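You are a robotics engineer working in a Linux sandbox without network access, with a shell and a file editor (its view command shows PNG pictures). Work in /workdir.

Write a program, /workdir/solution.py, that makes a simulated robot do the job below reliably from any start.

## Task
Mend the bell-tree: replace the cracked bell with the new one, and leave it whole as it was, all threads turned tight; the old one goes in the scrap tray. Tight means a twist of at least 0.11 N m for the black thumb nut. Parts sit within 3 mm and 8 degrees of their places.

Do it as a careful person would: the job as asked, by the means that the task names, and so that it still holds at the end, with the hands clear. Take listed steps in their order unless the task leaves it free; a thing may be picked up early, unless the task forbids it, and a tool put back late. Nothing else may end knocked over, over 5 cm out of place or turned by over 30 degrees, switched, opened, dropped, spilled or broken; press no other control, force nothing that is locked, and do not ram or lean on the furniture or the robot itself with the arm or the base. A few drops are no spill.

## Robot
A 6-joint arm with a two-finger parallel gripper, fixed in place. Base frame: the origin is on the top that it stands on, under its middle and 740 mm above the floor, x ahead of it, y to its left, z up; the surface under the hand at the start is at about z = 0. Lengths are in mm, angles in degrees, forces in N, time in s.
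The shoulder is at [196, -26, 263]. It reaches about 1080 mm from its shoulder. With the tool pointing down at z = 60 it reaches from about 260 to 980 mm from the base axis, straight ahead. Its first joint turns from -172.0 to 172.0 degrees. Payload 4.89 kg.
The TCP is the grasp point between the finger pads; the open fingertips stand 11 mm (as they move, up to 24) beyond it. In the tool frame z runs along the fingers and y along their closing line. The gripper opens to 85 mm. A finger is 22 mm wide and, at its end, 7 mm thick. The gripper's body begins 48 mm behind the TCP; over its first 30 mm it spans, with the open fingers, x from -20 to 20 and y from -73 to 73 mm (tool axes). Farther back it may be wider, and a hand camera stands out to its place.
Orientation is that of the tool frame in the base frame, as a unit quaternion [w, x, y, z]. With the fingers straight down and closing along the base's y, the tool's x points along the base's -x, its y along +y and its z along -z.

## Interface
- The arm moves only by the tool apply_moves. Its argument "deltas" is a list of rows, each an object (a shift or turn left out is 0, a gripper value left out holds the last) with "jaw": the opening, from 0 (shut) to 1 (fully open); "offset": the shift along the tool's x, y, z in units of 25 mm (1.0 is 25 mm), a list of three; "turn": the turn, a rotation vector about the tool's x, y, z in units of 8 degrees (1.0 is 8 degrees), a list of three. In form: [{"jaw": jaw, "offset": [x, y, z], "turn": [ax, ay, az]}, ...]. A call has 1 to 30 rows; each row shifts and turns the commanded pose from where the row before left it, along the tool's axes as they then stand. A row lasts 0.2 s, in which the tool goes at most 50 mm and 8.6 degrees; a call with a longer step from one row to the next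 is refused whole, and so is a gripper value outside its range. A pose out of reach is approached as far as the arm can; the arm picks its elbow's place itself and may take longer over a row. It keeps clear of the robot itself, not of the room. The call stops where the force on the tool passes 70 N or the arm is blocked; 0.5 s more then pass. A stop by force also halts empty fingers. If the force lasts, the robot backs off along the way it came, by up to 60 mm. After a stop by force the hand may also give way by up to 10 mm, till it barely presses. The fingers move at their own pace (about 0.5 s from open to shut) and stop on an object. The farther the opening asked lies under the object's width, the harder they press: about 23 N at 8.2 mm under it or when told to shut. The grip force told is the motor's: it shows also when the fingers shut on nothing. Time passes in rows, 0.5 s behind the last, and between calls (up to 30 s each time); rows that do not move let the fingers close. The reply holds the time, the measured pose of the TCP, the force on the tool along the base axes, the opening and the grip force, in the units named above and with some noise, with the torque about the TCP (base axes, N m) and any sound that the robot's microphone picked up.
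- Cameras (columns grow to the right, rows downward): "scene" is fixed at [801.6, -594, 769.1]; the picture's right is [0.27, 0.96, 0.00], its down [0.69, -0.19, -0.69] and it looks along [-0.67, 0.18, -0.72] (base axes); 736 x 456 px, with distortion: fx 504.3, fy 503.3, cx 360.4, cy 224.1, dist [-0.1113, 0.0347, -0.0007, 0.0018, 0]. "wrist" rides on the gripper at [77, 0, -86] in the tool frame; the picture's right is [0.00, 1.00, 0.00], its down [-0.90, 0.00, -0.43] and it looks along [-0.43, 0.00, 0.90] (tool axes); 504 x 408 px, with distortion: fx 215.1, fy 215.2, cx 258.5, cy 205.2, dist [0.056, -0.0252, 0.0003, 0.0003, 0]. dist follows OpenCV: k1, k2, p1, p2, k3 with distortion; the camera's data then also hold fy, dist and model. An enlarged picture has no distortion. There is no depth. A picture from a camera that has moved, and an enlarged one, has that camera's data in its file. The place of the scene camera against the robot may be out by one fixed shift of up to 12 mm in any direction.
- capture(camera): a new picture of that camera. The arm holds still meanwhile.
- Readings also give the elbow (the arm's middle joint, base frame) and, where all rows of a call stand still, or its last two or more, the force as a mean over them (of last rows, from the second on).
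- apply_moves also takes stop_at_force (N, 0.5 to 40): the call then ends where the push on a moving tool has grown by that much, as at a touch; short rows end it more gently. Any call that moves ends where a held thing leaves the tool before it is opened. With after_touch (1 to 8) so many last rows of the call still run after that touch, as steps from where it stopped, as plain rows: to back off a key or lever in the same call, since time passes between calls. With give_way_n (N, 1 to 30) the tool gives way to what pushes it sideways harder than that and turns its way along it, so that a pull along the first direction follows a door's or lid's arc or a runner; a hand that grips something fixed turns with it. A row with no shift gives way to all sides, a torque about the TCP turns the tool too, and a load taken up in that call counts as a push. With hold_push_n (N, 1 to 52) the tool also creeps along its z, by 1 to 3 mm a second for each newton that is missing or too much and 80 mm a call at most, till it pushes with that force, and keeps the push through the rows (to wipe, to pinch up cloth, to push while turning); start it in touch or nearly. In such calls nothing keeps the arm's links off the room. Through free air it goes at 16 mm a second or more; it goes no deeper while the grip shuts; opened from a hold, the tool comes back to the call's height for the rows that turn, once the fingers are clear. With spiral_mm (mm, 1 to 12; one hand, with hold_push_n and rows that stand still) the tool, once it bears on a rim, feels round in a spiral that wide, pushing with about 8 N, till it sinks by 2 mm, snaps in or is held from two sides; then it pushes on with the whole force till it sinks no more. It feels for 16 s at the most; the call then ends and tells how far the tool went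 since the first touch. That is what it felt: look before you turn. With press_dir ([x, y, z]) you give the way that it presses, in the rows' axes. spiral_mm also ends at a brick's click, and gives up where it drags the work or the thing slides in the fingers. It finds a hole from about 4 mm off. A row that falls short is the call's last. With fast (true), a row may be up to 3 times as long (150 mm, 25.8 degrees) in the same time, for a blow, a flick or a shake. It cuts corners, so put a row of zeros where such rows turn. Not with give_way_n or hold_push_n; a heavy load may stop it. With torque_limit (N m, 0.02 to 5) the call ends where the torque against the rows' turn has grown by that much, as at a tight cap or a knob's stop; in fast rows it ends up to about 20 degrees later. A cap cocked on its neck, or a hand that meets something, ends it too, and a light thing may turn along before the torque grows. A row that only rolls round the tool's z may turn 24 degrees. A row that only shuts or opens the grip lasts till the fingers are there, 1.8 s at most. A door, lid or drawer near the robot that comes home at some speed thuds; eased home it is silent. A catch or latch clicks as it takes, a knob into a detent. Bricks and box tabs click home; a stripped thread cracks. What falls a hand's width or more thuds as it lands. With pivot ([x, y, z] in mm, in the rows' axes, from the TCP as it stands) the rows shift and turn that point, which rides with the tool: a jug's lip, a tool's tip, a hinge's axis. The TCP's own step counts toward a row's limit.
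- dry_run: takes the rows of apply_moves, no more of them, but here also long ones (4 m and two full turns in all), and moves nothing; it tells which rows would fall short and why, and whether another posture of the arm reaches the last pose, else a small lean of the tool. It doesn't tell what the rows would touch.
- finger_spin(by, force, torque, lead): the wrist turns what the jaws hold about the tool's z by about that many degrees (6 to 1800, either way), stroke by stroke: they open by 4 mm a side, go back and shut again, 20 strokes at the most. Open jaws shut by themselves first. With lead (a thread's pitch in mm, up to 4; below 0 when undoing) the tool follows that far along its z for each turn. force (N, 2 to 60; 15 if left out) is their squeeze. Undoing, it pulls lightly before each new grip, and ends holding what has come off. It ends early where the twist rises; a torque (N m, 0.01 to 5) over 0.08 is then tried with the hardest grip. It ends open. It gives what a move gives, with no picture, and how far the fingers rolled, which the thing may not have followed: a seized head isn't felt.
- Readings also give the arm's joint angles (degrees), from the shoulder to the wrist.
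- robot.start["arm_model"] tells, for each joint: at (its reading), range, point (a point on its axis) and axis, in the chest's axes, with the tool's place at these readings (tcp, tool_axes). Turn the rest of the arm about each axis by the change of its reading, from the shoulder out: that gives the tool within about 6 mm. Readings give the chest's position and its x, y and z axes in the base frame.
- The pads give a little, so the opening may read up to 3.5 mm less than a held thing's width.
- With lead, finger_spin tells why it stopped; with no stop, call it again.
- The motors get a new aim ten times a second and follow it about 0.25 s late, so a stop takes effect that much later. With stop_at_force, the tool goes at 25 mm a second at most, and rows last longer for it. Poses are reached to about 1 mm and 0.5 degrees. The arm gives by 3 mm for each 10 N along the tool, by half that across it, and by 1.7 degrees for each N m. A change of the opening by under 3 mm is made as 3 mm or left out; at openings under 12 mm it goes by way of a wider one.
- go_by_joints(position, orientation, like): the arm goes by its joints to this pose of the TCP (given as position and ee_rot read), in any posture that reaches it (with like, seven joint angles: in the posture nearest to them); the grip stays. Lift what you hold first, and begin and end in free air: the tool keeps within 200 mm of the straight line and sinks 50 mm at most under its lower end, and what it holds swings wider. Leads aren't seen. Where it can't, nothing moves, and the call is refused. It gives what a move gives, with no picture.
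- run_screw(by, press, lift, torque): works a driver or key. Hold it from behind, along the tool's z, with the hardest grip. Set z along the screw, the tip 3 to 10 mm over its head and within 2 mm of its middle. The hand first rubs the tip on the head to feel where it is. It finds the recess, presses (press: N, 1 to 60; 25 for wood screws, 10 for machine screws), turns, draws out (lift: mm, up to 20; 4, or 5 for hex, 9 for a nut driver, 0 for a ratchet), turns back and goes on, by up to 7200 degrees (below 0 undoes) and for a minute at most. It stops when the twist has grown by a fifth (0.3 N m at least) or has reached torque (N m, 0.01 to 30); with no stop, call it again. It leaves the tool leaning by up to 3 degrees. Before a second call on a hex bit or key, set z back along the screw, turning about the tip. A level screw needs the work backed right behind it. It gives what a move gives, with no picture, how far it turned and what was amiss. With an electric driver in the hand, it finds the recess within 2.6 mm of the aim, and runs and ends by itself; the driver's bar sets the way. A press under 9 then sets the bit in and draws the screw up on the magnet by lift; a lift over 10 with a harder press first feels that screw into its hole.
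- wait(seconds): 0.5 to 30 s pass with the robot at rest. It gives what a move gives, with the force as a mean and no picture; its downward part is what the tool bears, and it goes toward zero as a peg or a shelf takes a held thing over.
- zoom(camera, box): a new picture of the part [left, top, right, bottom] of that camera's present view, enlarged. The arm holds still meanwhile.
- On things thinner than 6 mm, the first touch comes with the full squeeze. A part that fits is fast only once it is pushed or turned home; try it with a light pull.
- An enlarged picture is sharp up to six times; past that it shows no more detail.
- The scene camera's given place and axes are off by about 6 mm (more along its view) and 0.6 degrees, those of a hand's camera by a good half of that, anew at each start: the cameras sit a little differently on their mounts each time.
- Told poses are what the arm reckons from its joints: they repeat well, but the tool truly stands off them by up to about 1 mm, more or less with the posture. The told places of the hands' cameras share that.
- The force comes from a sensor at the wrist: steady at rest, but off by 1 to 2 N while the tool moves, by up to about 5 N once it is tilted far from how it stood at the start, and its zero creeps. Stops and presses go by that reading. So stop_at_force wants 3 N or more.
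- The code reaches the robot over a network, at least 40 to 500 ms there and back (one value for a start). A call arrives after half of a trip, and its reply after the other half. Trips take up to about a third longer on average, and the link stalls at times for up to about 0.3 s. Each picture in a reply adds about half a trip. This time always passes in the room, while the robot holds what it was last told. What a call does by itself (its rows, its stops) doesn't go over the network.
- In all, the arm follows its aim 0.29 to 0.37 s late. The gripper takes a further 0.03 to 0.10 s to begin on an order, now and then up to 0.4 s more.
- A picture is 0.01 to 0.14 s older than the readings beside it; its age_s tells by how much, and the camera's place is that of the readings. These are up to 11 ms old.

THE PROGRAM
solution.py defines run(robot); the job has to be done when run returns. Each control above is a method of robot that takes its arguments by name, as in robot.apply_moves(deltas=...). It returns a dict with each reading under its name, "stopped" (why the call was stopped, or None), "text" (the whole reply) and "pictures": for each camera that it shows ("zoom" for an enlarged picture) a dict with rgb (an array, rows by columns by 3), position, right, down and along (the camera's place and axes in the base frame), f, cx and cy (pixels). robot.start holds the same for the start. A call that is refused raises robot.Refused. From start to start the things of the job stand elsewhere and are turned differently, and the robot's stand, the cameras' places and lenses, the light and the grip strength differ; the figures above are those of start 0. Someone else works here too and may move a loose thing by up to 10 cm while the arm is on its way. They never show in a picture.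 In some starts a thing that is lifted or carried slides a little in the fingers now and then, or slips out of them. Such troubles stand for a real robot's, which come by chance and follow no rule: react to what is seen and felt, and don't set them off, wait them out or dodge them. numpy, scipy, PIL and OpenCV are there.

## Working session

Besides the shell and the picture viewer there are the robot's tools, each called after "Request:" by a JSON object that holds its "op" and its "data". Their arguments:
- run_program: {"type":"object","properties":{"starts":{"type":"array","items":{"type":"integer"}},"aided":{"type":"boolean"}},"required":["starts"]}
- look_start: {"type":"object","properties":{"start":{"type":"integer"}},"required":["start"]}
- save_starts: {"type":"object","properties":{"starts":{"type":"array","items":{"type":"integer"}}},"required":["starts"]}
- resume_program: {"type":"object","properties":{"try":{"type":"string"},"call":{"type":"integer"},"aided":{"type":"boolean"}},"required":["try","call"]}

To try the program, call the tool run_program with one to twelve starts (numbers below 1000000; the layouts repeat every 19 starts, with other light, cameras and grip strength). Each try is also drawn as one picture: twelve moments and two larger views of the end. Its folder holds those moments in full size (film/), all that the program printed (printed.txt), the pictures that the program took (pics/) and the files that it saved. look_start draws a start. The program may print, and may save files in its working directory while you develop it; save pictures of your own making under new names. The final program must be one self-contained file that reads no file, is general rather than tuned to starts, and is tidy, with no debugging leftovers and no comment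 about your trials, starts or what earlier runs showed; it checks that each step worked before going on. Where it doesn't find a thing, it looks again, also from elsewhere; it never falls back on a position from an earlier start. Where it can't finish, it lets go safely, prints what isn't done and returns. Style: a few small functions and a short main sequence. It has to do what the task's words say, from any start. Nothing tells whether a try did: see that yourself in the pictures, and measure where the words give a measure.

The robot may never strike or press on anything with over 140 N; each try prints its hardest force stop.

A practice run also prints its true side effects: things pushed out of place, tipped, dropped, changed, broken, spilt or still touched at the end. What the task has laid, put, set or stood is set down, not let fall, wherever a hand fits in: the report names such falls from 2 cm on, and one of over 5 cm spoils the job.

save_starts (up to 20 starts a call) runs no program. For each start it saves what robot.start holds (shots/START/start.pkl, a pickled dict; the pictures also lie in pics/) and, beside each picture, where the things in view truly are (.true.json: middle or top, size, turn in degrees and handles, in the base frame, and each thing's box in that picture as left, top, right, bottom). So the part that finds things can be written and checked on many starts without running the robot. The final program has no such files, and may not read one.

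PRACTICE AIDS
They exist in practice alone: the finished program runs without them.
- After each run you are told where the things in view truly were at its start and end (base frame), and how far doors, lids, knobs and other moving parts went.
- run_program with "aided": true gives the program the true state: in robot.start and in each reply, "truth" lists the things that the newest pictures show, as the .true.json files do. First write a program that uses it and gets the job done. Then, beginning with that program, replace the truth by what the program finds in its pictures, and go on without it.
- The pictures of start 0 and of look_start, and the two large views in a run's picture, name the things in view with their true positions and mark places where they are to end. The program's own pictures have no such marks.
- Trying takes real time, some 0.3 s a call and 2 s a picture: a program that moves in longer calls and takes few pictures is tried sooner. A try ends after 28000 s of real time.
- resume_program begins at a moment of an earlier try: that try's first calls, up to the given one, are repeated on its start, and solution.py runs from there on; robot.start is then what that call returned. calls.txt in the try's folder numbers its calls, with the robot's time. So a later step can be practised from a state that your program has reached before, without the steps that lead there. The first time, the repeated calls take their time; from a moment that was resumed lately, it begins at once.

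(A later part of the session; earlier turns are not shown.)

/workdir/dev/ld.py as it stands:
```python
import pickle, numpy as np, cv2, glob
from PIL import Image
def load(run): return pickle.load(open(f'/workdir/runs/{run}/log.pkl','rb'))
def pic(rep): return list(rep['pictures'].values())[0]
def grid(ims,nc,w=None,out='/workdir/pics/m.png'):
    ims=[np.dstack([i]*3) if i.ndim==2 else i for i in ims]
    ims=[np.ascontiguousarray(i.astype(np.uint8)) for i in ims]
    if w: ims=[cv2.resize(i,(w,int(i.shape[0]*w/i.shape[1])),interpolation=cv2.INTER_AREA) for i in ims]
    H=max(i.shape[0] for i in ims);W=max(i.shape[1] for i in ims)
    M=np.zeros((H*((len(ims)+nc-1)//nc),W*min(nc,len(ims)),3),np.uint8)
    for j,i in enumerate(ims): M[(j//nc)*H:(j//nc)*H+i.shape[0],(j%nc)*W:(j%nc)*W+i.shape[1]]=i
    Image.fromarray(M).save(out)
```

```bash
cd /workdir && sed -n 400,800p dev/main.py; cat dev/trace.py; cat dev/lg.py; ls runs
```

```text
        centre[2] = max(centre[2], self.middle[2] - self.shape.extent(self.axis) + pad_depth(45) + 1)
        turn = np.degrees(np.arctan2(self.axis[1], self.axis[0])) - easy_heading(centre)
        return [(pose, 8 * (50 - lean)) for lean in (50, 25, 0, -25) for side in ((1,) if tilt > 160 else (1, -1))
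                for pose in poses_for((pad, upward(side * lean)), centre, UP, TURNS if tilt > 160 else [turn + 90 * (1 - side)])]


class Arm:
    """Moves the hand, takes its pictures and knows what it holds."""

    def __init__(self, robot):
        self.robot, self.mount, self.held, self.hold = robot, np.zeros(6), None, None
        self.note(robot.start)
        self.first_pose, self.first_view = self.pose, View(robot.start["pictures"]["wrist"], self.mount)

    def note(self, reply, aim=None):
        """Takes in a reply, and tells whether the hand got to its aim."""
        self.pose = make_pose(np.array(reply["position"]), Rotation.from_quat(np.roll(reply["ee_rot"], -1)))
        self.width = reply["gripper_width"]
        arrived = aim is not None and not reply["stopped"] and abs((self.pose - aim + 180) % 360 - 180).max() < 4
        self.aim = aim if arrived else self.pose
        if self.held:
            part = self.held
            part.middle, part.axis = to_base(self.pose, self.hold[0]), attitude(self.pose).apply(self.hold[1])
            if self.width < part.width - 6 or "left the tool" in reply["text"]:
                self.held = None
                raise Mishap(f"the {part.name} slipped out of the fingers")
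        return arrived

    def rows(self, poses, step, turn):
        path = [self.aim]
        for pose in poses:
            change = pose - path[-1]
            count = np.ceil(max(length(change[:3]) / step, abs(change[3:]).sum() / turn))
            path += list(np.linspace(path[-1], pose, int(count) + 1)[1:])
        return [{"offset": (to_tool(old, new[:3]) / 25).tolist(),
                 "turn": ((attitude(old).inv() * attitude(new)).as_rotvec(degrees=True) / 8).tolist()}
                for old, new in zip(path, path[1:])] or [{}]

    def can_reach(self, poses):
        return "would fall short" not in self.robot.dry_run(deltas=self.rows(poses, 200, 40))["text"]

    def move(self, *poses, step=35.0, **guards):
        """Goes through the poses, and tells whether it got to the last one."""
        rows = self.rows(poses, step, 8)
        for first in range(0, len(rows), 30):
            reply = self.robot.apply_moves(deltas=rows[first:first + 30], **guards)
            if reply["stopped"]:
                break
        return self.note(reply, poses[-1])

    def touches(self, pose, step):
        """Feels its way to a pose, and tells whether it met something."""
        return not self.move(pose, step=step, stop_at_force=4)

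    def settle(self, pose, tolerance):
        """Takes out most of what the motors leave between the hand and a pose close by."""
        for _ in range(3):
            miss = (pose - self.pose)[:3]
            if length(miss) > tolerance:
                self.move(shifted(self.aim, miss * (0.6 if length(miss) < 1.5 else 1.0)))

    def jaws(self, opening):
        self.note(self.robot.apply_moves(deltas=[{"jaw": min(opening / 85, 1)}, {}]), self.aim)

    def release(self):
        self.held = None
        self.jaws(self.width + 16)
        self.move(shifted(self.aim, HOVER * UP), step=10)
        self.jaws(85)

    def capture(self):
        return View(self.robot.capture(camera="wrist")["pictures"]["wrist"], self.mount)

    def zoom(self, point, span):
        """An enlarged picture that shows so many mm around a point."""
        twin, size = to_base(self.first_pose, to_tool(self.pose, point)), np.array(self.first_view.rgb.shape[1::-1])
        half = np.clip(span * self.first_view.scale(twin) / size[1], 1 / 6, 0.98) * size / 2
        centre = np.clip(self.first_view.project(twin), half + 1, size - half - 1)
        box = np.r_[centre - half, centre + half].round().astype(int).tolist()
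        return View(self.robot.zoom(camera="wrist", box=box)["pictures"]["zoom"], self.mount)


# ---------------------------------------------------------------- the work place

class Bench:
    """Knows what stands where, looks for it again, and finds the hand a clear way to it."""

    def __init__(self, arm):
        self.arm, self.parts, self.tall = arm, [], np.empty((0, 3))
        self.tree = self.tray = self.spots = self.loose_bell = None

    def clearance(self, middles, radii):
        """The least gap between some balls and the tree or other tall things."""
        gaps = [length(middles[:, None] - self.tall).min(1, initial=1e3) - 10]
        if self.tree is not None:
            gaps += [length(middles - self.tree - height * UP) - 45 + height / 7 for height in range(40, 191, 30)]
        return (np.min(gaps, axis=0) - radii).min()

    def cost(self, pose):
        """How awkward a pose is: close to tall things, cramped, stretched or far from the present one."""
        middles, radii = arm_balls(pose)
        gap, stretch = self.clearance(middles, radii), length(middles[-1] - [60, 0, 263])
        turn = max(abs(pose[3] - easy_heading(pose)) - 75, 0) + abs(pose[3:] - self.arm.aim[3:]).sum() / 2
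        if gap < 3 or min(middles[:, 2] - radii) < 0:
            return np.inf
        return 5 * max(50 - gap, 0) + max(abs(stretch - 560) - 140, 0) + turn

    def route(self, goal):
        """The way to a pose: straight if it is near, else up, across and down, over the tree if need be."""
        start = self.arm.aim
        if length((goal - start)[:2]) < 25 and abs(goal - start)[3:].max() < 22:
            return [goal]
        for height in (80, TRAVEL_Z, TRAVEL_Z + 40, TRAVEL_Z + 80):
            ends = raised(start, height), raised(goal, height)
            passing = np.linspace(*ends, 14)
            beside_tree = self.tree is None or length((passing[:, :3] - self.tree)[:, :2]).min() > 120
            if (beside_tree or height >= TRAVEL_Z) and min(self.clearance(*arm_balls(pose)) for pose in passing) > 12:
                break
        return [*ends, goal]

    def reach(self, choices, shift=0 * UP):
        """Goes to the handiest of some poses with penalties, but for a shift. Gives that pose."""
        costs = np.array([self.cost(pose) + penalty for pose, penalty in choices])
        for index in np.argsort(costs)[:min(np.isfinite(costs).sum(), 50)]:
            pose = choices[index][0]
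            route = self.route(shifted(pose, shift))
            if self.arm.can_reach(route + [pose]):
                if not self.arm.move(*route):
                    raise Mishap("the arm was stopped on its way")
                return pose
        raise Mishap("the hand has no clear way there")

    def look_down(self, place, height, turn=None):
        """Brings the camera over a place, or behind it if a held part would hide it."""
        camera = CAMERA + (100 if self.arm.held else 0) * upward(-115)
        poses = poses_for((camera, upward(-25)), np.r_[place[:2], height])
        self.reach(list(zip(poses, 0 * TURNS if turn is None else 5 * abs(TURNS - turn))))

    def scan(self):
        """Adds the tall things in sight to the obstacles, and gives a picture."""
        first = self.arm.capture()
        self.arm.move(shifted(self.arm.aim, attitude(self.arm.aim).apply([0, 35, 0])))
        second = self.arm.capture()
        if length(second.eye - first.eye) > 20:
            self.tall = np.vstack([self.tall, tall_points(first, second)])
        return first

    def find_tree(self):
        """Looks for the tree from high up, swinging farther round the robot until it shows."""
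        start = self.arm.pose if self.tree is None else self.tree
        for swing in (0, -35, 35, -70, 70, -105, 105):
            bearing = np.arctan2(start[1], start[0]) + np.radians(swing)
            try:
                self.look_down(600 * np.array([np.cos(bearing), np.sin(bearing)]), SURVEY_Z, 0)
            except Mishap:
                continue
            score, place = spot_tree(self.arm.capture())
            if score > 0.2:
                self.look_down(place, SURVEY_Z, 0)
                share, middle, _ = vote(self.arm.zoom(place, 200), FOOT, place + 5.5 * UP, UP, 30)
                if share > 0.6:
                    self.tree = middle * [1, 1, 0]
                    return
        raise Mishap("the bell-tree is not to be seen")

    def survey(self):
        """Finds the tree, the tray, the loose bell, the obstacles and the bare table, and calibrates the camera."""
        self.find_tree()
        self.tall, views, sightings = np.empty((0, 3)), [], []
        for height, turn in ((SURVEY_Z, 0), (SURVEY_Z, -90), (SURVEY_Z, 90), (LOOK_Z, 90), (LOOK_Z, -90), (LOOK_Z, 0)):
            self.look_down(self.tree, height, turn)
            view = self.arm.zoom(self.tree, 150)
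            for shape, level in ((NUT, NUT_SEAT), (FOOT, FOOT.height / 2)):
                share, middle, _ = fit(view, shape, *vote(view, shape, self.tree + level * UP, UP, 15)[1:], 30, 0.01)
                sightings += [(view, middle, level, shape.radius)] * int(share > 0.55)
            if height == SURVEY_Z:
                views.append(self.scan())
        if len(sightings) < 10:
            raise Mishap("the bell-tree was not seen clearly")
        self.tree, self.arm.mount = calibrate(sightings, self.tree)
        self.chart(views)

    def chart(self, views):
        for view in views:
            view.remount(self.arm.mount)
        tables, places = [bare_table(view, self.tree) for view in views], lattice(self.tree, 400, 10)
        bare = np.any([view.sample(table, places) for view, table in zip(views, tables)], axis=0)
        self.spots = places[ndimage.distance_transform_edt(bare.reshape(81, 81), 10).ravel() >= 50]
        self.tall = self.tall[length((self.tall - self.tree)[:, :2]) > 60]
        self.tray = spot_tray(views, self.tree)[1]
        self.loose_bell = spot_bell(views, tables, self.tree)

    def check_tree(self):
        """Measures anew where the rod stands."""
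        view = self.arm.zoom(self.tree + 100 * UP, 130)
        share, foot, _ = fit(view, FOOT, *vote(view, FOOT, self.tree + 5.5 * UP, UP, 15)[1:], (10, 10, 0.01), 0.01)
        if share < 0.4:
            self.find_tree()
            raise Mishap("the bell-tree has moved")
        end = np.r_[foot[:2], self.tree[2] + ROD_TOP - ROD_END.height / 2]
        share, rod, _ = fit(self.arm.zoom(end, 40), ROD_END, end, UP, (2, 2, 0.01), 0.01, (1.2, 0.8, 0.5, 0.3))
        self.tree = np.r_[(rod if share > 0.4 else foot)[:2], self.tree[2]]

    def on_rod(self, part):
        return length((part.middle - self.tree)[:2]) < 10

    def search(self, part):
        """Finds a loose part roughly: from above its last known place, then from around it."""
        for place in np.r_[part.middle[:2], 15] + np.vstack([0 * UP, 200 * spokes(6)]):
            try:
                self.look_down(place, LOOK_Z)
            except Mishap:
                continue
            view = self.arm.zoom(place, 300)
            for reach in (15, 130):
                share, middle, axis = best(vote(view, part.shape, place, axis, reach) for axis in tilts(UP))
                others = [other.middle for other in self.parts if other is not part]
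                if share > 0.6 and length((middle - others)[:, :2]).min() > 15:
                    part.middle, part.axis = middle, UP
                    return
        raise Mishap(f"the {part.name} is not to be seen")

    def measure(self, part, slack=(10, 10, 10)):
        """Measures the pose of a part from close by."""
        view = self.arm.zoom(part.middle, 2 * part.shape.radius + 25)
        guesses = [vote(view, part.shape, part.middle, axis, 14) for axis in tilts(part.axis)]
        share, middle, axis = best(fit(view, part.shape, *guess[1:], slack) for guess in (guesses[0], best(guesses)))
        if share < 0.45:
            raise Mishap(f"the {part.name} is not where it should be")
        part.middle, part.axis = middle, axis
        if part is self.arm.held:
            self.arm.hold = to_tool(self.arm.pose, middle), attitude(self.arm.pose).inv().apply(axis)


# ---------------------------------------------------------------- steps

def pick(bench, part):
    """Grips a part, on the rod or loose, and lifts it clear."""
    arm, threaded = bench.arm, bench.on_rod(part)
    if not threaded:
        bench.search(part)
    for _ in range(4):
        middle, axis = part.middle, part.axis
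        way = axis if axis[2] > 0.85 else UP
        pose = bench.reach(part.grips(), HOVER * way)
        if threaded:
            bench.check_tree()
            part.middle = bench.tree + part.seat * UP
        else:
            bench.measure(part)
        if length(part.middle - middle) < 8 and angle_between(part.axis, axis) < 3:
            break
    pose = shifted(pose, part.middle - middle)
    arm.jaws(part.width + 14)
    if arm.touches(pose, 5):
        arm.move(shifted(arm.aim, 2 * UP))
    else:
        arm.settle(pose, 0.8)
    arm.jaws(0)
    if abs(arm.width - part.width - 1) > 2.6:
        raise Mishap(f"the fingers did not get the {part.name}")
    arm.held, arm.hold = part, (to_tool(arm.pose, part.middle) * [1, 0, 1], attitude(arm.pose).inv().apply(part.axis))
    arm.move(shifted(arm.aim, (ROD_TOP - 6 - part.seat + part.shape.depth if threaded else 15) * UP), step=8)


def set_down(bench, part, places, penalties):
    """Sets the held part down by touch at the handiest of some places."""
    arm, turns = bench.arm, range(-120, 121, 30)
    choices = [(pose, penalty) for place, penalty in zip(places, penalties)
               for pose in poses_for(arm.hold, place + part.shape.height / 2 * UP, turns=turns)]
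    pose = bench.reach(choices, 28 * UP)
    arm.zoom(part.middle, 130)
    if arm.touches(shifted(pose, 6 * UP), 5) or not arm.touches(shifted(pose, -6 * UP), 1.5):
        raise Mishap(f"the {part.name} did not meet the surface where it should")
    arm.release()
    bench.measure(part)


def park(bench, part):
    """Sets the held part on the bare table near the tree, well apart from the others."""
    others = [other.middle for other in bench.parts if other is not part]
    apart = length((bench.spots[:, None] - [bench.loose_bell, *others])[..., :2]).min(1)
    spots = bench.spots[(apart > 80) & (length(bench.spots - bench.tree) > 125)]
    spots = spots[np.argsort(length(spots - bench.tree))[:240:8]]
    set_down(bench, part, spots, length(spots - bench.tree))


def scrap(bench, part):
    """Sets the held part down in the middle of the tray."""
    set_down(bench, part, [bench.tray + TRAY_FLOOR * UP], [0])


def thread(bench, part):
    """Lowers the held part over the rod until it sits."""
    arm, entry = bench.arm, ROD_TOP - part.shape.height / 2 + part.shape.depth
    bench.measure(part)
    seated = bench.reach([(pose, 0) for pose in poses_for(arm.hold, bench.tree + part.seat * UP)], (entry + 4 - part.seat) * UP)
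    for nudge in np.vstack([0 * UP, 0 * UP, spokes(6)]):
        bench.measure(part)
        end = bench.tree + (ROD_TOP - ROD_END.height / 2) * UP
        fit(arm.zoom(end, 30), ROD_END, end, UP, (2, 2, 0.01), 0.01, (1.2, 0.8, 0.5, 0.3))
        pose = shifted(arm.pose, (bench.tree + nudge - part.middle) * [1, 1, 0])
        arm.settle(pose, 0.6)
        _w(f'OFFSET {_s(part.middle - bench.tree)}')
        for level, step in ((entry - 4, 1), (min(part.seat + 5, entry - 4), 5), (part.seat - 5, 1.5)):
            if arm.touches(shifted(arm.aim, (bench.tree[2] + level - part.middle[2]) * UP), step):
                break
        _w(f'SEATED {_s(part.middle - bench.tree)} seat {part.seat}')
        if part.middle[2] - bench.tree[2] < (entry - 4 if part.shape is NUT else part.seat + 3):
            arm.release()
            return bench.check_tree()
        arm.move(shifted(arm.aim, (entry + 4 - part.middle[2]) * UP), step=5)
    raise Mishap(f"the {part.name} does not go onto the rod")


def straddle(bench, nut):
    """Brings the open fingers straight down around the nut."""
    arm, hold = bench.arm, (np.array([0.0, 0.0, 20.5]), -UP)
    arm.jaws(85)
    bench.look_down(bench.tree, LOOK_Z - 20, 0)
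    bench.check_tree()
    pose = bench.reach([(poses_for(hold, np.r_[bench.tree[:2], nut.middle[2]], turns=[0])[0], 0)], 25 * UP)
    arm.jaws(nut.width + 16)
    if arm.touches(pose, 4):
        raise Mishap("the fingers met something beside the nut")
    arm.settle(pose, 0.5)
    return hold


def unscrew(bench, nut):
    """Spins the nut off the rod, and lifts it clear."""
    arm, hold = bench.arm, straddle(bench, nut)
    for _ in range(6):
        reply = arm.robot.finger_spin(by=-720, lead=-PITCH, force=15, torque=0.4)
        arm.note(reply)
        if "come off" in reply["text"]:
            arm.held, arm.hold = nut, hold
            arm.jaws(0)
            return arm.move(shifted(arm.aim, 15 * UP), step=5)
    raise Mishap("the nut does not come off")


def tighten(bench, nut):
    """Spins the nut down the rod until it is tight on the top bell."""
    arm, hold = bench.arm, straddle(bench, nut)
    for _ in range(6):
        reply = arm.robot.finger_spin(by=720, lead=PITCH, force=15, torque=TIGHT)
        arm.note(reply)
        if reply["stopped"]:
            break
    arm.release()


def bring(bench, part, deliver, fetch=pick):
    """Fetches a part and delivers it, and begins again where something goes amiss."""
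    for _ in range(3):
        try:
            if bench.arm.held is not part:
                fetch(bench, part)
            return deliver(bench, part)
        except Mishap as mishap:
            print(f"Trying again: {mishap}.")
            if not bench.arm.held:
                bench.arm.release()
            bench.arm.move(raised(bench.arm.aim, TRAVEL_Z), step=10)
    raise Mishap(f"the {part.name} could not be brought to its place")


def add_part(bench, name, shape, width, seat, middle=None):
    bench.parts.append(Part(name, shape, width, seat, bench.tree + seat * UP if middle is None else middle, UP))
    return bench.parts[-1]


def run(robot):
    bench = Bench(Arm(robot))
    bench.survey()
    nut = add_part(bench, "nut", NUT, 27.5, NUT_SEAT)
    bring(bench, nut, park, unscrew)
    stack = [nut]
    for tier, width in enumerate(BELL_WIDTHS):
        bell = add_part(bench, f"bell {tier + 1}", bell_shape(width), width, 171 - TIER * tier)
        if tier == 2:
            break
        spacer = add_part(bench, f"spacer {tier + 1}", SPACER, 15.1, bell.seat - 2)
        for part in (bell, spacer):
            bring(bench, part, park)
            stack.append(part)
    bring(bench, bell, scrap)
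    stack.append(add_part(bench, "new bell", bell.shape, bell.width, bell.seat, bench.loose_bell))
    bench.look_down(bench.loose_bell, SURVEY_Z, 0)
    bench.scan()
    for part in reversed(stack):
        bring(bench, part, thread)
    tighten(bench, nut)
    bench.arm.move(raised(bench.arm.aim, TRAVEL_Z + 50))


# ================= dev tracing =================
import time as _time, pickle as _pickle, traceback as _tb, functools as _ft
_T = {'f': None, 'log': [], 'depth': 0, 'n': 0}
def _s(x):
    if isinstance(x, Part): return x.name
    if isinstance(x, View): return f"V{x.picture.get('n', '')}"
    if isinstance(x, Shape): return f'S{x.radius:.0f}'
    if isinstance(x, (Bench, Arm)): return ''
    if type(x).__name__ == 'generator': return ''
    if callable(x): return x.__name__
    if isinstance(x, (float, np.floating)): return f'{x:.2f}'
    if isinstance(x, np.ndarray):
        if x.size > 9: return f'<{len(x)}>'
        return '[' + ' '.join(f'{v:.3f}' if abs(x).max() <= 1 else f'{v:.2f}' if x.size == 3 else f'{v:.1f}' for v in x.ravel()) + ']'
    if isinstance(x, (list, tuple)): return f'<{len(x)}>' if len(x) > 4 else '(' + ','.join(_s(v) for v in x) + ')'
    return str(x)
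def _w(t):
    if _T['f']: _T['f'].write(' ' * _T['depth'] + t + '\n'); _T['f'].flush()
def _traced(fn, enter):
    @_ft.wraps(fn)
    def g(*a, **k):
        head = fn.__name__ + ' ' + ' '.join(_s(x) for x in a[:4] if _s(x))
        if enter: _w('> ' + head); _T['depth'] += 1
        try: r = fn(*a, **k)
        except Exception as e:
            _T['depth'] -= enter; _w(f'! {fn.__name__}: {e!r}'); raise
        _T['depth'] -= enter
        if not enter: _w(f'= {head} -> {_s(r)}')
        elif fn.__name__ == 'check_tree': _w(f'< tree {_s(a[0].tree)}')
        elif fn.__name__ == 'chart': _w(f'MOUNT {a[0].arm.mount.round(4).tolist()}'); _T['log'][0][2]['bench'] = (a[0].tall, a[0].spots); _w(f'< chart tray {_s(a[0].tray)} spots {len(a[0].spots)} tall {len(a[0].tall)}')
        elif fn.__name__ == 'measure': _w(f'< measured {a[1].name} {_s(a[1].middle)} tilt {angle_between(a[1].axis, UP):.1f}' + (f' hold {_s(a[0].arm.hold)}' if a[0].arm.held else ''))
        elif r is not None: _w(f'< {fn.__name__} {_s(r)}')
        return r
    return g
for _n in ('fit', 'spot_tree', 'spot_tray', 'spot_bell', 'calibrate', 'best', 'tall_points', 'shine'):
    if _n in globals(): globals()[_n] = _traced(globals()[_n], 0)
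for _n in ('pick', 'park', 'scrap', 'thread', 'unscrew', 'tighten', 'bring', 'set_down', 'straddle', 'turn_over', 'take_off', 'pick_up', 'inspect'):
    if _n in globals(): globals()[_n] = _traced(globals()[_n], 1)
for _n in ('reach', 'survey', 'chart', 'find_tree', 'check_tree', 'search', 'measure'):
    if hasattr(Bench, _n): setattr(Bench, _n, _traced(getattr(Bench, _n), 1))
_SKIP = ('chest', 'elbow', 'time', 'position', 'ee_rot', 'force:', 'ft_t', 'gripper_w', 'grasp_f', 'joint', 'truth', 'picture', 'mean force')
class _Robot:
    def __init__(s, r):
        s._r = r; s.start = r.start; s.Refused = r.Refused
        _T['log'].append(('start', {}, r.start))
    def __getattr__(s, name):
        def call(**k):
            rep = getattr(s._r, name)(**k)
            _T['n'] += 1
            keep = dict(rep)
            for p in rep.get('pictures', {}).values(): p['n'] = _T['n']
            keep['pictures'] = {c: {**p, 'rgb': cv2.imencode('.png', p['rgb'])[1]} for c, p in rep.get('pictures', {}).items()}
            _T['log'].append((name, k, keep))
            extra = ' ; '.join(l for l in rep['text'].split('\n') if not l.startswith(_SKIP)).replace('the force on the tool changed by as much as was asked', 'TOUCH').split('; the commanded pose')[0]
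            if name in ('zoom', 'capture'): _w(f"#{_T['n']} {name}")
            elif name == 'dry_run':
                if 'short' in extra: _w(f"#{_T['n']} dry {extra[:110]}")
            else: _w(f"#{_T['n']} {name[:6]} t{rep['time']:.0f} p{rep['position']} F{rep['force']} w{rep['gripper_width']} {'G' if 'stop_at_force' in k else ''} {extra[:300]}".replace(', ', ','))
            return rep
        return call
_run = run
def run(robot):
    _T['f'] = open('trace.txt', 'w')
    try: _run(_Robot(robot))
    except Exception: _w(_tb.format_exc()); print('CRASH', _tb.format_exc()[-300:])
    finally:
        _w(f'cpu {_time.process_time():.0f}'); _pickle.dump(_T['log'], open('log.pkl', 'wb'))
import pickle, sys, glob, numpy as np, cv2
sys.path.insert(0,'/workdir/dev')
from ld import grid
np.set_printoptions(suppress=True,linewidth=200,precision=2)
_c={}
def log(run):
    if run not in _c: _c.clear(); _c[run]=pickle.load(open(glob.glob(f'/workdir/runs/{run}/log.pkl')[0],'rb'))
    return _c[run]
def picture(run,n):
    p=dict(list(log(run)[n][2]['pictures'].values())[-1]); 
    if p['rgb'].ndim<3: p['rgb']=cv2.imdecode(p['rgb'],1)
    return p
def mount(run):
    import re
    l=[l for l in open(glob.glob(f'/workdir/runs/{run}/trace.txt')[0]) if 'MOUNT' in l]
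    return np.array(eval(l[-1].split('MOUNT')[1])) if l else np.zeros(6)
def label(im,t):
    im=im.copy(); cv2.putText(im,str(t),(4,22),0,0.7,(255,0,255),2); return im
if __name__=='__main__':
    ims=[]
    for a in sys.argv[3:]:
        if '_' in a: run=a
        else: ims.append(label(picture(run,int(a))['rgb'],f'{run[4:]} {a}'))
    grid(ims,int(sys.argv[1]),int(sys.argv[2]))
002_start6
003_start6
004_start6
006_start1
006_start10
006_start13
006_start17
006_start2
006_start4
006_start7
006_start8
007_start8
008_start2
008_start6
009_start11
010_start11
010_start30
011_start2
011_start30
012_start11
012_start6
012_start8
```

```bash
cd /workdir && ls runs/012_start11 runs/012_start11/film runs/011_start2 && cat dev/lay.py dev/ld.py && cat runs/012_start11/trace.txt | cut -c1-170 | sed -n 1,130p
```

```text
runs/011_start2:
calls.txt
film
film.png
out.txt
pics
printed.txt
solution.py

runs/012_start11:
calls.txt
film
film.png
log.pkl
pics
printed.txt
solution.py
trace.txt

runs/012_start11/film:
00_0s.png
01_21s.png
02_35s.png
03_172s.png
04_270s.png
05_300s.png
06_353s.png
07_394s.png
08_463s.png
09_545s.png
10_652s.png
11_778s.png
import json,numpy as np,pickle
def layout(s):
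    s%=19
    d=sum([json.load(open(f'/workdir/shots/{k}/pics/000_{c}.true.json'))['things'] for k in (s,s+19) for c in ('scene','wrist')],[])
    return {n:([t for t in d if t['name']==n and 'centre' in t] or [None])[0] for n in ('bell tree stand','new bell','scrap tray','bell tree leaflet','cracked bell')}
if __name__=='__main__':
  for s in range(19):
    g=layout(s)
    print(s,*[ f"{n[-4:]}{[int(v) for v in t['centre'][:2]]},{int(t['yaw'])}" for n,t in list(g.items())[:4] if t], 'tilt',g['new bell'] and (g['new bell']['tilt'],g['new bell']['centre'][2]), g['cracked bell']['centre'][2])
  st=pickle.load(open('/workdir/shots/0/start.pkl','rb'))
  print({k:v for k,v in st.items() if k not in('pictures','text')})
  print({k:v for k,v in st['pictures']['wrist'].items() if k!='rgb'})
import pickle, numpy as np, cv2, glob
from PIL import Image
def load(run): return pickle.load(open(f'/workdir/runs/{run}/log.pkl','rb'))
def pic(rep): return list(rep['pictures'].values())[0]
def grid(ims,nc,w=None,out='/workdir/pics/m.png'):
    ims=[np.dstack([i]*3) if i.ndim==2 else i for i in ims]
    ims=[np.ascontiguousarray(i.astype(np.uint8)) for i in ims]
    if w: ims=[cv2.resize(i,(w,int(i.shape[0]*w/i.shape[1])),interpolation=cv2.INTER_AREA) for i in ims]
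    H=max(i.shape[0] for i in ims);W=max(i.shape[1] for i in ims)
    M=np.zeros((H*((len(ims)+nc-1)//nc),W*min(nc,len(ims)),3),np.uint8)
    for j,i in enumerate(ims): M[(j//nc)*H:(j//nc)*H+i.shape[0],(j%nc)*W:(j%nc)*W+i.shape[1]]=i
    Image.fromarray(M).save(out)
> survey 
 > find_tree 
  > reach <20>
   #2 apply_ t3 p[435.4,-457.2,429.8] F[0.7,-0.6,0.0] w85.2  
  < reach [435.7 -457.6 429.5 116.3 -25.0 -0.0]
  #3 capture
  = spot_tree V3 -> (0.53,[552.30 -283.70 0.00])
  > reach <20>
   #5 apply_ t7 p[575.9,-307.4,429.3] F[0.7,-1.2,0.6] w85.2  
  < reach [576.5 -306.8 429.5 136.4 -25.0 -0.0]
  #6 zoom
 > reach <20>
  #8 apply_ t9 p[575.2,-305.2,429.2] F[0.6,-1.0,0.2] w85.2  
 < reach [574.8 -305.1 429.5 136.4 -25.0 -0.0]
 #9 zoom
 = fit V9 S14 [550.56 -282.05 189.50] [0.000 0.000 1.000] -> (1.00,[550.80 -282.50 184.34],[0.000 0.000 1.000])
 = fit V9 S55 [550.56 -282.05 5.50] [0.000 0.000 1.000] -> (1.00,[550.87 -281.89 2.55],[-0.000 0.000 1.000])
 #10 capture
 #11 apply_ t10 p[599.0,-279.3,429.2] F[0.2,-0.8,0.5] w85.2  
 #12 capture
 = tall_points V10 V12 -> <131>
 > reach <20>
  #14 apply_ t14 p[527.5,-306.1,429.3] F[1.0,0.7,-0.4] w85.2  
 < reach [527.5 -306.3 429.5 46.4 -25.0 -0.0]
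 #15 zoom
 = fit V15 S14 [556.59 -286.16 189.50] [0.000 0.000 1.000] -> (1.00,[556.17 -286.96 184.66],[-0.000 0.000 1.000])
 = fit V15 S55 [557.45 -286.99 5.50] [0.000 0.000 1.000] -> (1.00,[557.01 -286.92 2.26],[-0.00 -0.00 1.00])
 #16 capture
 #17 apply_ t15 p[552.7,-330.5,428.9] F[0.8,0.9,-0.4] w85.2  
 #18 capture
 = tall_points V16 V18 -> []
 > reach <20>
  #20 apply_ t21 p[573.7,-257.7,429.3] F[-0.7,-1.1,0.4] w85.2  
 < reach [573.6 -257.8 429.5 226.4 -25.0 -0.0]
 #21 zoom
 = fit V21 S14 [546.44 -288.07 189.50] [0.000 0.000 1.000] -> (1.00,[546.45 -287.46 185.11],[0.000 0.000 1.000])
 = fit V21 S55 [546.44 -288.07 5.50] [0.000 0.000 1.000] -> (1.00,[545.93 -287.74 2.60],[-0.000 0.000 1.000])
 #22 capture
 #23 apply_ t22 p[548.0,-233.5,429.0] F[-0.4,-0.6,0.2] w85.2  
 #24 capture
 = tall_points V22 V24 -> <88>
 > reach <20>
  #26 apply_ t24 p[573.3,-258.3,269.6] F[-0.7,-0.4,0.9] w85.2  
 < reach [573.6 -257.8 269.5 226.4 -25.0 -0.0]
 #27 zoom
 = fit V27 S14 [546.48 -288.10 189.50] [0.000 0.000 1.000] -> (0.94,[546.62 -287.54 186.26],[0.000 0.000 1.000])
 = fit V27 S55 [546.48 -288.10 5.50] [0.000 0.000 1.000] -> (1.00,[545.98 -288.07 2.25],[0.000 0.000 1.000])
 > reach <20>
  #29 apply_ t30 p[527.1,-306.0,269.4] F[1.3,1.1,-0.4] w85.2  
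 < reach [527.5 -306.3 269.5 46.4 -25.0 -0.0]
 #30 zoom
 = fit V30 S14 [554.91 -286.18 189.50] [0.000 0.000 1.000] -> (0.95,[555.06 -286.80 185.92],[-0.000 0.000 1.000])
 = fit V30 S55 [555.78 -287.01 5.50] [0.000 0.000 1.000] -> (1.00,[556.04 -286.82 2.82],[-0.000 -0.000 1.000])
 > reach <20>
  #32 apply_ t33 p[574.6,-305.0,269.4] F[0.6,-0.6,0.3] w85.2  
 < reach [574.8 -305.1 269.5 136.4 -25.0 -0.0]
 #33 zoom
 = fit V33 S14 [549.73 -282.92 189.50] [0.000 0.000 1.000] -> (0.97,[550.78 -282.92 185.67],[0.000 -0.000 1.000])
 = fit V33 S55 [550.56 -282.05 5.50] [0.000 0.000 1.000] -> (1.00,[550.80 -282.23 2.65],[-0.000 -0.000 1.000])
 = calibrate <12> [550.56 -282.05 0.00] -> ([551.19 -287.28 -0.10],[-2.4 2.8 -3.0 -0.1 -0.1 0.0])
 > chart (V10,V16,V22)
  = spot_tray (V10,V16,V22) [551.19 -287.28 -0.10] -> (1.03,[728.72 -217.62 0.00])
  = spot_bell (V10,V16,V22) (<408>,<408>,<408>) [551.19 -287.28 -0.10] -> [381.19 -132.28 20.00]
 MOUNT [-2.3912, 2.8038, -2.9711, -0.1382, -0.1392, 0.0156]
 < chart tray [728.72 -217.62 0.00] spots 3315 tall 219
> bring nut park unscrew
 > unscrew nut
  > straddle nut
   #34 apply_ t35 p[574.6,-305.0,269.5] F[0.5,-0.5,0.2] w85.2  
   > reach <20>
    #36 apply_ t36 p[574.6,-310.4,249.3] F[0.7,-0.8,0.6] w85.2  
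   < reach [575.3 -310.5 249.5 136.1 -25.0 -0.0]
   > check_tree 
    #37 zoom
    = fit V37 S55 [550.36 -288.15 5.40] [0.000 0.000 1.000] -> (1.00,[551.13 -287.27 5.40],[-0.00 0.00 1.00])
    #38 zoom
    = fit V38 S3 [551.13 -287.27 190.90] [0.000 0.000 1.000] -> (1.00,[551.17 -287.28 190.90],[0.000 0.000 1.000])
   < tree [551.17 -287.28 -0.10]
   > reach (([551.2 -287.3 209.9 136.1 0.0 -0.0],0)) [0.00 0.00 25.00]
    #40 apply_ t38 p[551.2,-287.4,235.1] F[0.3,-0.1,0.2] w85.2  
   < reach [551.2 -287.3 209.9 136.1 0.0 -0.0]
   #41 apply_ t40 p[551.2,-287.3,234.9] F[0.4,-0.2,0.2] w43.2  
   #42 apply_ t42 p[551.0,-287.4,209.6] F[0.3,0.4,0.3] w43.2 G 
  < straddle ([0.00 0.00 20.50],[-0.000 -0.000 -1.000])
  #43 finger t106 p[551.0,-286.5,211.7] F[0.1,0.3,0.1] w42.0  fingers rolled: -720.0 ; strokes: 6
  #44 finger t172 p[551.8,-286.6,213.5] F[-0.1,0.5,0.0] w42.8  fingers rolled: -720.0 ; strokes: 6
  #45 finger t239 p[551.7,-286.3,216.0] F[0.2,0.4,0.1] w41.5  fingers rolled: -720.0 ; strokes: 6
  #46 finger t248 p[551.8,-286.5,222.0] F[-0.1,0.4,-0.5] w27.5  fingers rolled: -150.0 ; strokes: 2 ; stopped: it has come off its thread and is still held
  #47 apply_ t249 p[551.8,-286.5,222.0] F[-0.1,0.6,-0.2] w27.5  
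  #48 apply_ t250 p[551.8,-286.3,236.8] F[0.4,0.5,-0.4] w27.5  
 < unscrew True
 > park nut
  > set_down nut <30> <30>
   > reach <270> [0.00 0.00 28.00]
    #50 apply_ t254 p[581.1,-146.9,56.0] F[0.3,0.2,-0.1] w27.5  
   < reach [581.2 -147.3 28.0 209.9 0.0 -0.0]
   #51 zoom
   #52 apply_ t256 p[580.7,-146.3,34.5] F[0.3,0.4,0.1] w27.5 G 
   #53 apply_ t258 p[581.2,-146.6,28.2] F[0.2,0.4,0.7] w27.5 G stopped in row 6: TOUCH
   #54 apply_ t259 p[581.2,-146.6,28.1] F[0.0,0.5,0.2] w43.5  
   #55 apply_ t261 p[581.0,-146.9,68.2] F[0.2,0.5,-0.3] w43.5  
   #56 apply_ t262 p[581.0,-146.9,68.2] F[0.1,0.7,-0.2] w85.2  
   > measure nut
    #57 zoom
    = best <9> -> (1.00,[580.69 -148.31 7.70],[-0.002 -0.001 1.000])
    = fit V57 S14 [580.69 -148.31 7.70] [-0.002 -0.001 1.000] -> (1.00,[580.71 -147.36 8.86],[0.012 0.007 1.000])
    = fit V57 S14 [580.69 -148.31 7.70] [-0.002 -0.001 1.000] -> (1.00,[580.71 -147.36 8.86],[0.012 0.007 1.000])
    = best  -> (1.00,[580.71 -147.36 8.86],[0.012 0.007 1.000])
   < measured nut [580.71 -147.36 8.86] tilt 0.8
> bring bell 1 park
 > reach <80> [0.00 0.00 40.00]
  #59 apply_ t266 p[556.8,-283.9,224.4] F[-1.2,-0.5,1.4] w85.2  
 < reach [557.3 -283.6 184.2 211.1 -39.0 -0.0]
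 > check_tree 
  #60 zoom
  = fit V60 S55 [550.17 -287.88 5.40] [0.000 0.000 1.000] -> (1.00,[550.87 -287.16 5.40],[0.000 0.000 1.000])
  #61 zoom
  = fit V61 S3 [550.87 -287.16 190.90] [0.000 0.000 1.000] -> (1.00,[551.00 -287.01 190.90],[-0.000 0.000 1.000])
 < tree [551.00 -287.01 -0.10]
 #62 apply_ t267 p[556.8,-283.8,224.2] F[-1.2,-0.5,1.5] w59.2  
 #63 apply_ t270 p[556.7,-284.1,184.0] F[-1.1,-0.7,1.3] w59.2 G 
 #64 apply_ t271 p[557.6,-282.9,184.3] F[-1.4,-0.6,0.9] w59.2  
 #65 apply_ t272 p[557.6,-282.8,184.3] F[-1.1,-0.7,1.2] w47.2  
 #66 apply_ t273 p[557.3,-283.0,203.8] F[-1.1,-0.7,0.2] w47.2  
 > park bell 1
  > set_down bell 1 <30> <30>
   > reach <270> [0.00 0.00 28.00]
    #68 apply_ t276 p[678.0,-335.1,52.2] F[-0.5,-1.1,0.6] w47.2  
   < reach [678.5 -334.6 24.4 200.0 -39.3 -0.1]
   #69 zoom
```

View /workdir/start0/pics/000_scene.png

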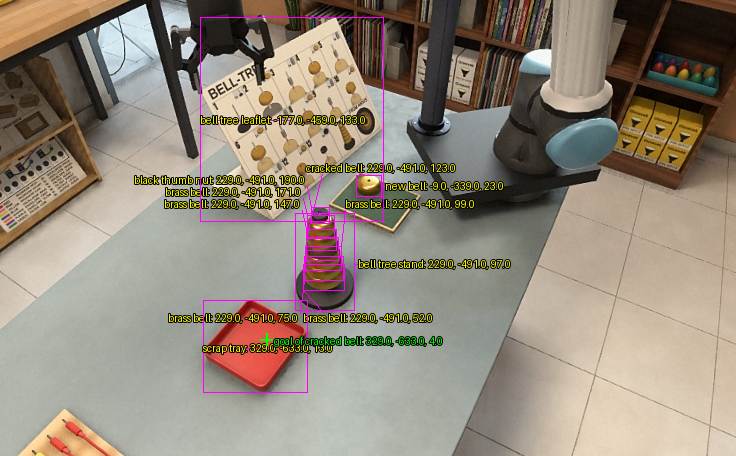

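```bash
cd /workdir && python dev/lay.py | head -19 | cut -c1-150; cat dev/base.py | head -80; sed -n 1,60p runs/011_start2/out.txt | cut -c1-200
```

```text
0 tand[229, -491],146 bell[-9, -339],-120 tray[329, -633],135 flet[-177, -459],129 tilt (0, 23.0) 123.0
1 tand[268, -478],-162 bell[28, -455],-170 flet[-159, -505],132 tilt (20, 20.0) 123.0
2 tand[492, -267],121 bell[248, -254],-89 tray[722, -209],-175 flet[237, -482],175 tilt (20, 20.0) 123.0
3 tand[329, -450],130 bell[43, -346],-14 tilt (0, 23.0) 123.0
4 tand[312, -435],-166 bell[181, -284],171 tilt (19, 19.0) 123.0
5 tand[266, -456],132 bell[0, -435],24 tilt (17, 19.0) 123.0
6 tand[304, -493],134 bell[125, -329],122 flet[-134, -531],122 tilt (0, 23.0) 123.0
7 tand[582, -298],168 bell[261, -190],123 tilt (0, 23.0) 123.0
8 tand[219, -521],115 bell[-20, -309],-31 flet[-181, -429],140 tilt (16, 18.0) 123.0
9 tand[577, -248],-179 bell[373, -267],-169 flet[233, -444],-178 tilt (17, 19.0) 123.0
10 tand[542, -252],-167 bell[266, -250],143 flet[175, -422],-177 tilt (0, 23.0) 123.0
11 tand[551, -286],159 bell[381, -129],-165 flet[234, -474],-168 tilt (0, 23.0) 123.0
12 tand[268, -460],79 bell[16, -377],-47 tilt (0, 23.0) 123.0
13 tand[554, -292],-158 bell[391, -142],-127 flet[226, -462],180 tilt (19, 20.0) 123.0
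14 tand[201, -412],164 bell[22, -313],116 flet[-130, -477],140 tilt (0, 23.0) 123.0
15 tand[204, -560],108 bell[-13, -363],108 tilt (3, 23.0) 123.0
16 tand[568, -239],-136 bell[299, -243],91 flet[251, -443],-170 tilt (0, 23.0) 123.0
17 tand[227, -450],160 bell[72, -392],-91 tilt (17, 19.0) 123.0
18 tand[199, -550],110 bell[145, -335],-177 tilt (0, 23.0) 123.0
import numpy as np, cv2, pickle
from scipy.spatial.transform import Rotation as Rot

def rot_of(q):
    return Rot.from_quat([q[1], q[2], q[3], q[0]])

def down(yaw, lean=0.0):
    """fingers down; the camera (tool x) toward heading yaw; lean>0: hand leans toward the camera side"""
    return Rot.from_euler('z', yaw, degrees=True) * Rot.from_euler('y', lean, degrees=True) * Rot.from_euler('x', 180, degrees=True)

class Arm:
    def __init__(s, robot):
        s.r = robot
        s.last = robot.start
        s.p = np.array(robot.start['position'], float)
        s.R = rot_of(robot.start['ee_rot'])
    def note(s, rep, tag=''):
        s.last = rep
        extra = ' ; '.join(l for l in rep['text'].split('\n') if not l.startswith(('chest', 'elbow', 'time', 'position', 'ee_rot', 'force:', 'ft_t', 'gripper_w', 'grasp_f', 'joint')))
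        print(tag, 't', rep['time'], 'p', rep['position'], 'F', rep['force'], 'T', rep['ft_torque'], 'w', rep['gripper_width'], 'g', rep['grasp_force'], extra)
        return rep
    def sync(s):
        s.p = np.array(s.last['position'], float); s.R = rot_of(s.last['ee_rot'])
    def rows(s, p, R, step=45., turn=8.0, jaw=None):
        p = np.array(p, float)
        rv = (s.R.inv() * R).as_rotvec()
        n = int(max(1, np.ceil(np.linalg.norm(p - s.p) / step), np.ceil(np.degrees(np.linalg.norm(rv)) / turn)))
        out = []; Rk = s.R
        for k in range(n):
            row = {'offset': (Rk.inv().apply((p - s.p) / n) / 25).tolist(), 'turn': (np.degrees(rv) / n / 8).tolist()}
            if jaw is not None: row['jaw'] = jaw / 85
            out.append(row); Rk = Rk * Rot.from_rotvec(rv / n)
        return out
    def go(s, p, R=None, step=45., turn=8.0, jaw=None, rest=0, tag='go', **kw):
        R = s.R if R is None else R
        rows = s.rows(p, R, step, turn, jaw) + [{}] * rest
        for k in range(0, len(rows), 30):
            rep = s.note(s.r.apply_moves(deltas=rows[k:k + 30], **kw), tag)
            if rep['stopped']:
                s.sync(); return rep
        s.p = np.array(p, float); s.R = R
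        return rep
    def jaw(s, mm, n=1):
        return s.note(s.r.apply_moves(deltas=[{'jaw': mm / 85}] + [{}] * n), 'jaw')
def thing(rep, name):
    return [t for t in rep['truth'] if t['name'] == name]

def show(rep, *names):
    for t in rep['truth']:
        if any(n in t['name'] for n in names): print('   ', t['name'], t.get('centre'), t['size'], 'yaw', t['yaw'], 'tilt', t.get('tilt'), t.get('foot_top_z'))

def project(pic, P):
    d = np.atleast_2d(P) - pic['position']
    x, y = d @ pic['right'] / (d @ pic['along']), d @ pic['down'] / (d @ pic['along'])
    if 'dist' in pic:
        k = pic['dist']; r2 = x * x + y * y; g = 1 + k[0] * r2 + k[1] * r2 ** 2
        x, y = x * g, y * g
    return np.c_[pic['f'] * x + pic['cx'], pic.get('fy', pic['f']) * y + pic['cy']]

def wzoom(a, P, span):
    cam = {'position': a.p + a.R.apply([77, 0, -86]), 'right': a.R.apply([0, 1, 0]), 'down': a.R.apply([-.9023, 0, -.431]), 'along': a.R.apply([-.431, 0, .9023]), 'f': 215.1, 'cx': 252, 'cy': 204}
    u, v = project(cam, np.array(P, float))[0]
    h = max(34, 215 * span / 2 / ((np.array(P) - cam['position']) @ cam['along'])); w = h * 504 / 408
    return a.r.zoom(camera='wrist', box=[int(u - w), int(v - h), int(u + w), int(v + h)])

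SC6 = {'position': np.array([438.3, 296.2, 731. ]), 'right': np.array([-0.9631,  0.2692,  0.]), 'down': np.array([ 0.1506,  0.5388, -0.8289]), 'along': np.array([-0.2231, -0.7983, -0.5594]), 'f': 560.5, 'cx': 368, 'cy': 228}
def szoom(a, P, span, cam=SC6):
    u, v = project(cam, np.array(P, float))[0]
    h = max(38, cam['f'] * span / 2 / ((np.array(P) - cam['position']) @ cam['along'])); w = h * 736 / 456
    return a.r.zoom(camera='scene', box=[int(u - w), int(v - h), int(u + w), int(v + h)])
0 w 57.4 57.4 5.9 LOST slide [ 0 -7 30] tilt 0
-24 w 57.4 57.4 57.4 57.4 slide [-1  0  0] tilt 0
-39 w 57.4 57.4 57.4 0.0 LOST slide [-22   0  21] tilt 0
0 w 55.2 55.2 55.2 55.2 slide [0 0 0] tilt 0
-24 w 55.5 55.5 55.5 55.5 slide [-1  0  0] tilt 0
-39 w 56.7 0.0 LOST slide [-18   0  23] tilt 0
0 w 57.4 57.4 57.4 57.4 slide [0 0 0] tilt 0
-24 w 57.4 57.4 57.4 57.4 slide [0 0 0] tilt 0
-39 w 56.1 56.1 56.1 56.1 slide [ 1  0 -1] tilt 0
0 w 54.9 54.9 54.9 54.9 slide [1 0 0] tilt 0
-24 w 56.4 56.4 56.4 56.4 slide [0 1 0] tilt 0
-39 w 57.4 57.4 57.4 57.4 slide [0 0 1] tilt 0
0 w 57.4 57.4 57.4 57.4 slide [0 0 0] tilt 0
-24 w 56.4 56.4 0.0 LOST slide [ -1 -43  33] tilt 0
-39 w 56.1 56.1 56.1 56.1 slide [ 0  0 -1] tilt 0
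0 w 57.4 57.4 57.4 57.4 slide [ 0  0 -1] tilt 0
-24 w 57.4 57.4 57.4 57.4 slide [0 0 0] tilt 0
-39 w 56.7 56.7 56.7 56.7 slide [ 0  0 -1] tilt 0
0 w 55.2 55.2 52.1 0.0 LOST slide [-2  2 30] tilt 0
-24 w 56.4 56.4 56.4 56.4 slide [0 0 1] tilt 0
-39 w 57.4 57.4 57.4 57.4 slide [-1  0  0] tilt 0
0 w 57.4 57.4 0.0 LOST slide [  1 -74  30] tilt 0
-24 w 55.2 55.2 55.2 55.2 slide [0 0 0] tilt 0
-39 w 56.7 56.7 56.7 56.7 slide [0 1 0] tilt 0
0 w 57.4 57.4 57.4 57.4 slide [0 0 0] tilt 0
-24 w 57.4 57.4 57.4 57.4 slide [0 0 0] tilt 0
-39 w 56.1 56.1 56.1 56.1 slide [0 0 0] tilt 0
0 w 54.9 54.9 54.9 54.9 slide [1 0 0] tilt 0
-24 w 56.4 56.4 56.4 56.4 slide [0 0 0] tilt 0
-39 w 57.4 57.4 57.4 57.4 slide [-1  0  0] tilt 0
0 w 57.4 57.4 57.4 57.4 slide [0 0 0] tilt 0
-24 w 56.4 56.4 56.4 56.4 slide [ 0  0 -1] tilt 0
-39 w 54.2 54.2 54.2 54.2 slide [1 0 0] tilt 0
0 w 56.4 56.4 56.4 56.4 slide [0 0 0] tilt 0
-24 w 57.4 57.4 57.4 57.4 slide [0 0 0] tilt 0
-39 w 57.4 57.4 57.4 57.4 slide [-1  0  0] tilt 0
```

```bash
cd /workdir && python - <<'E'
import sys; sys.path.insert(0,'dev')
from ld import *
ims=[np.array(Image.open(f).convert('RGB')) for f in ['runs/012_start11/film/04_270s.png','runs/012_start11/film/06_353s.png','runs/012_start11/film/07_394s.png','runs/012_start11/film/08_463s.png']]
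print(ims[0].shape)
grid(ims,2,736)
E
```

```text
(400, 640, 3)
```

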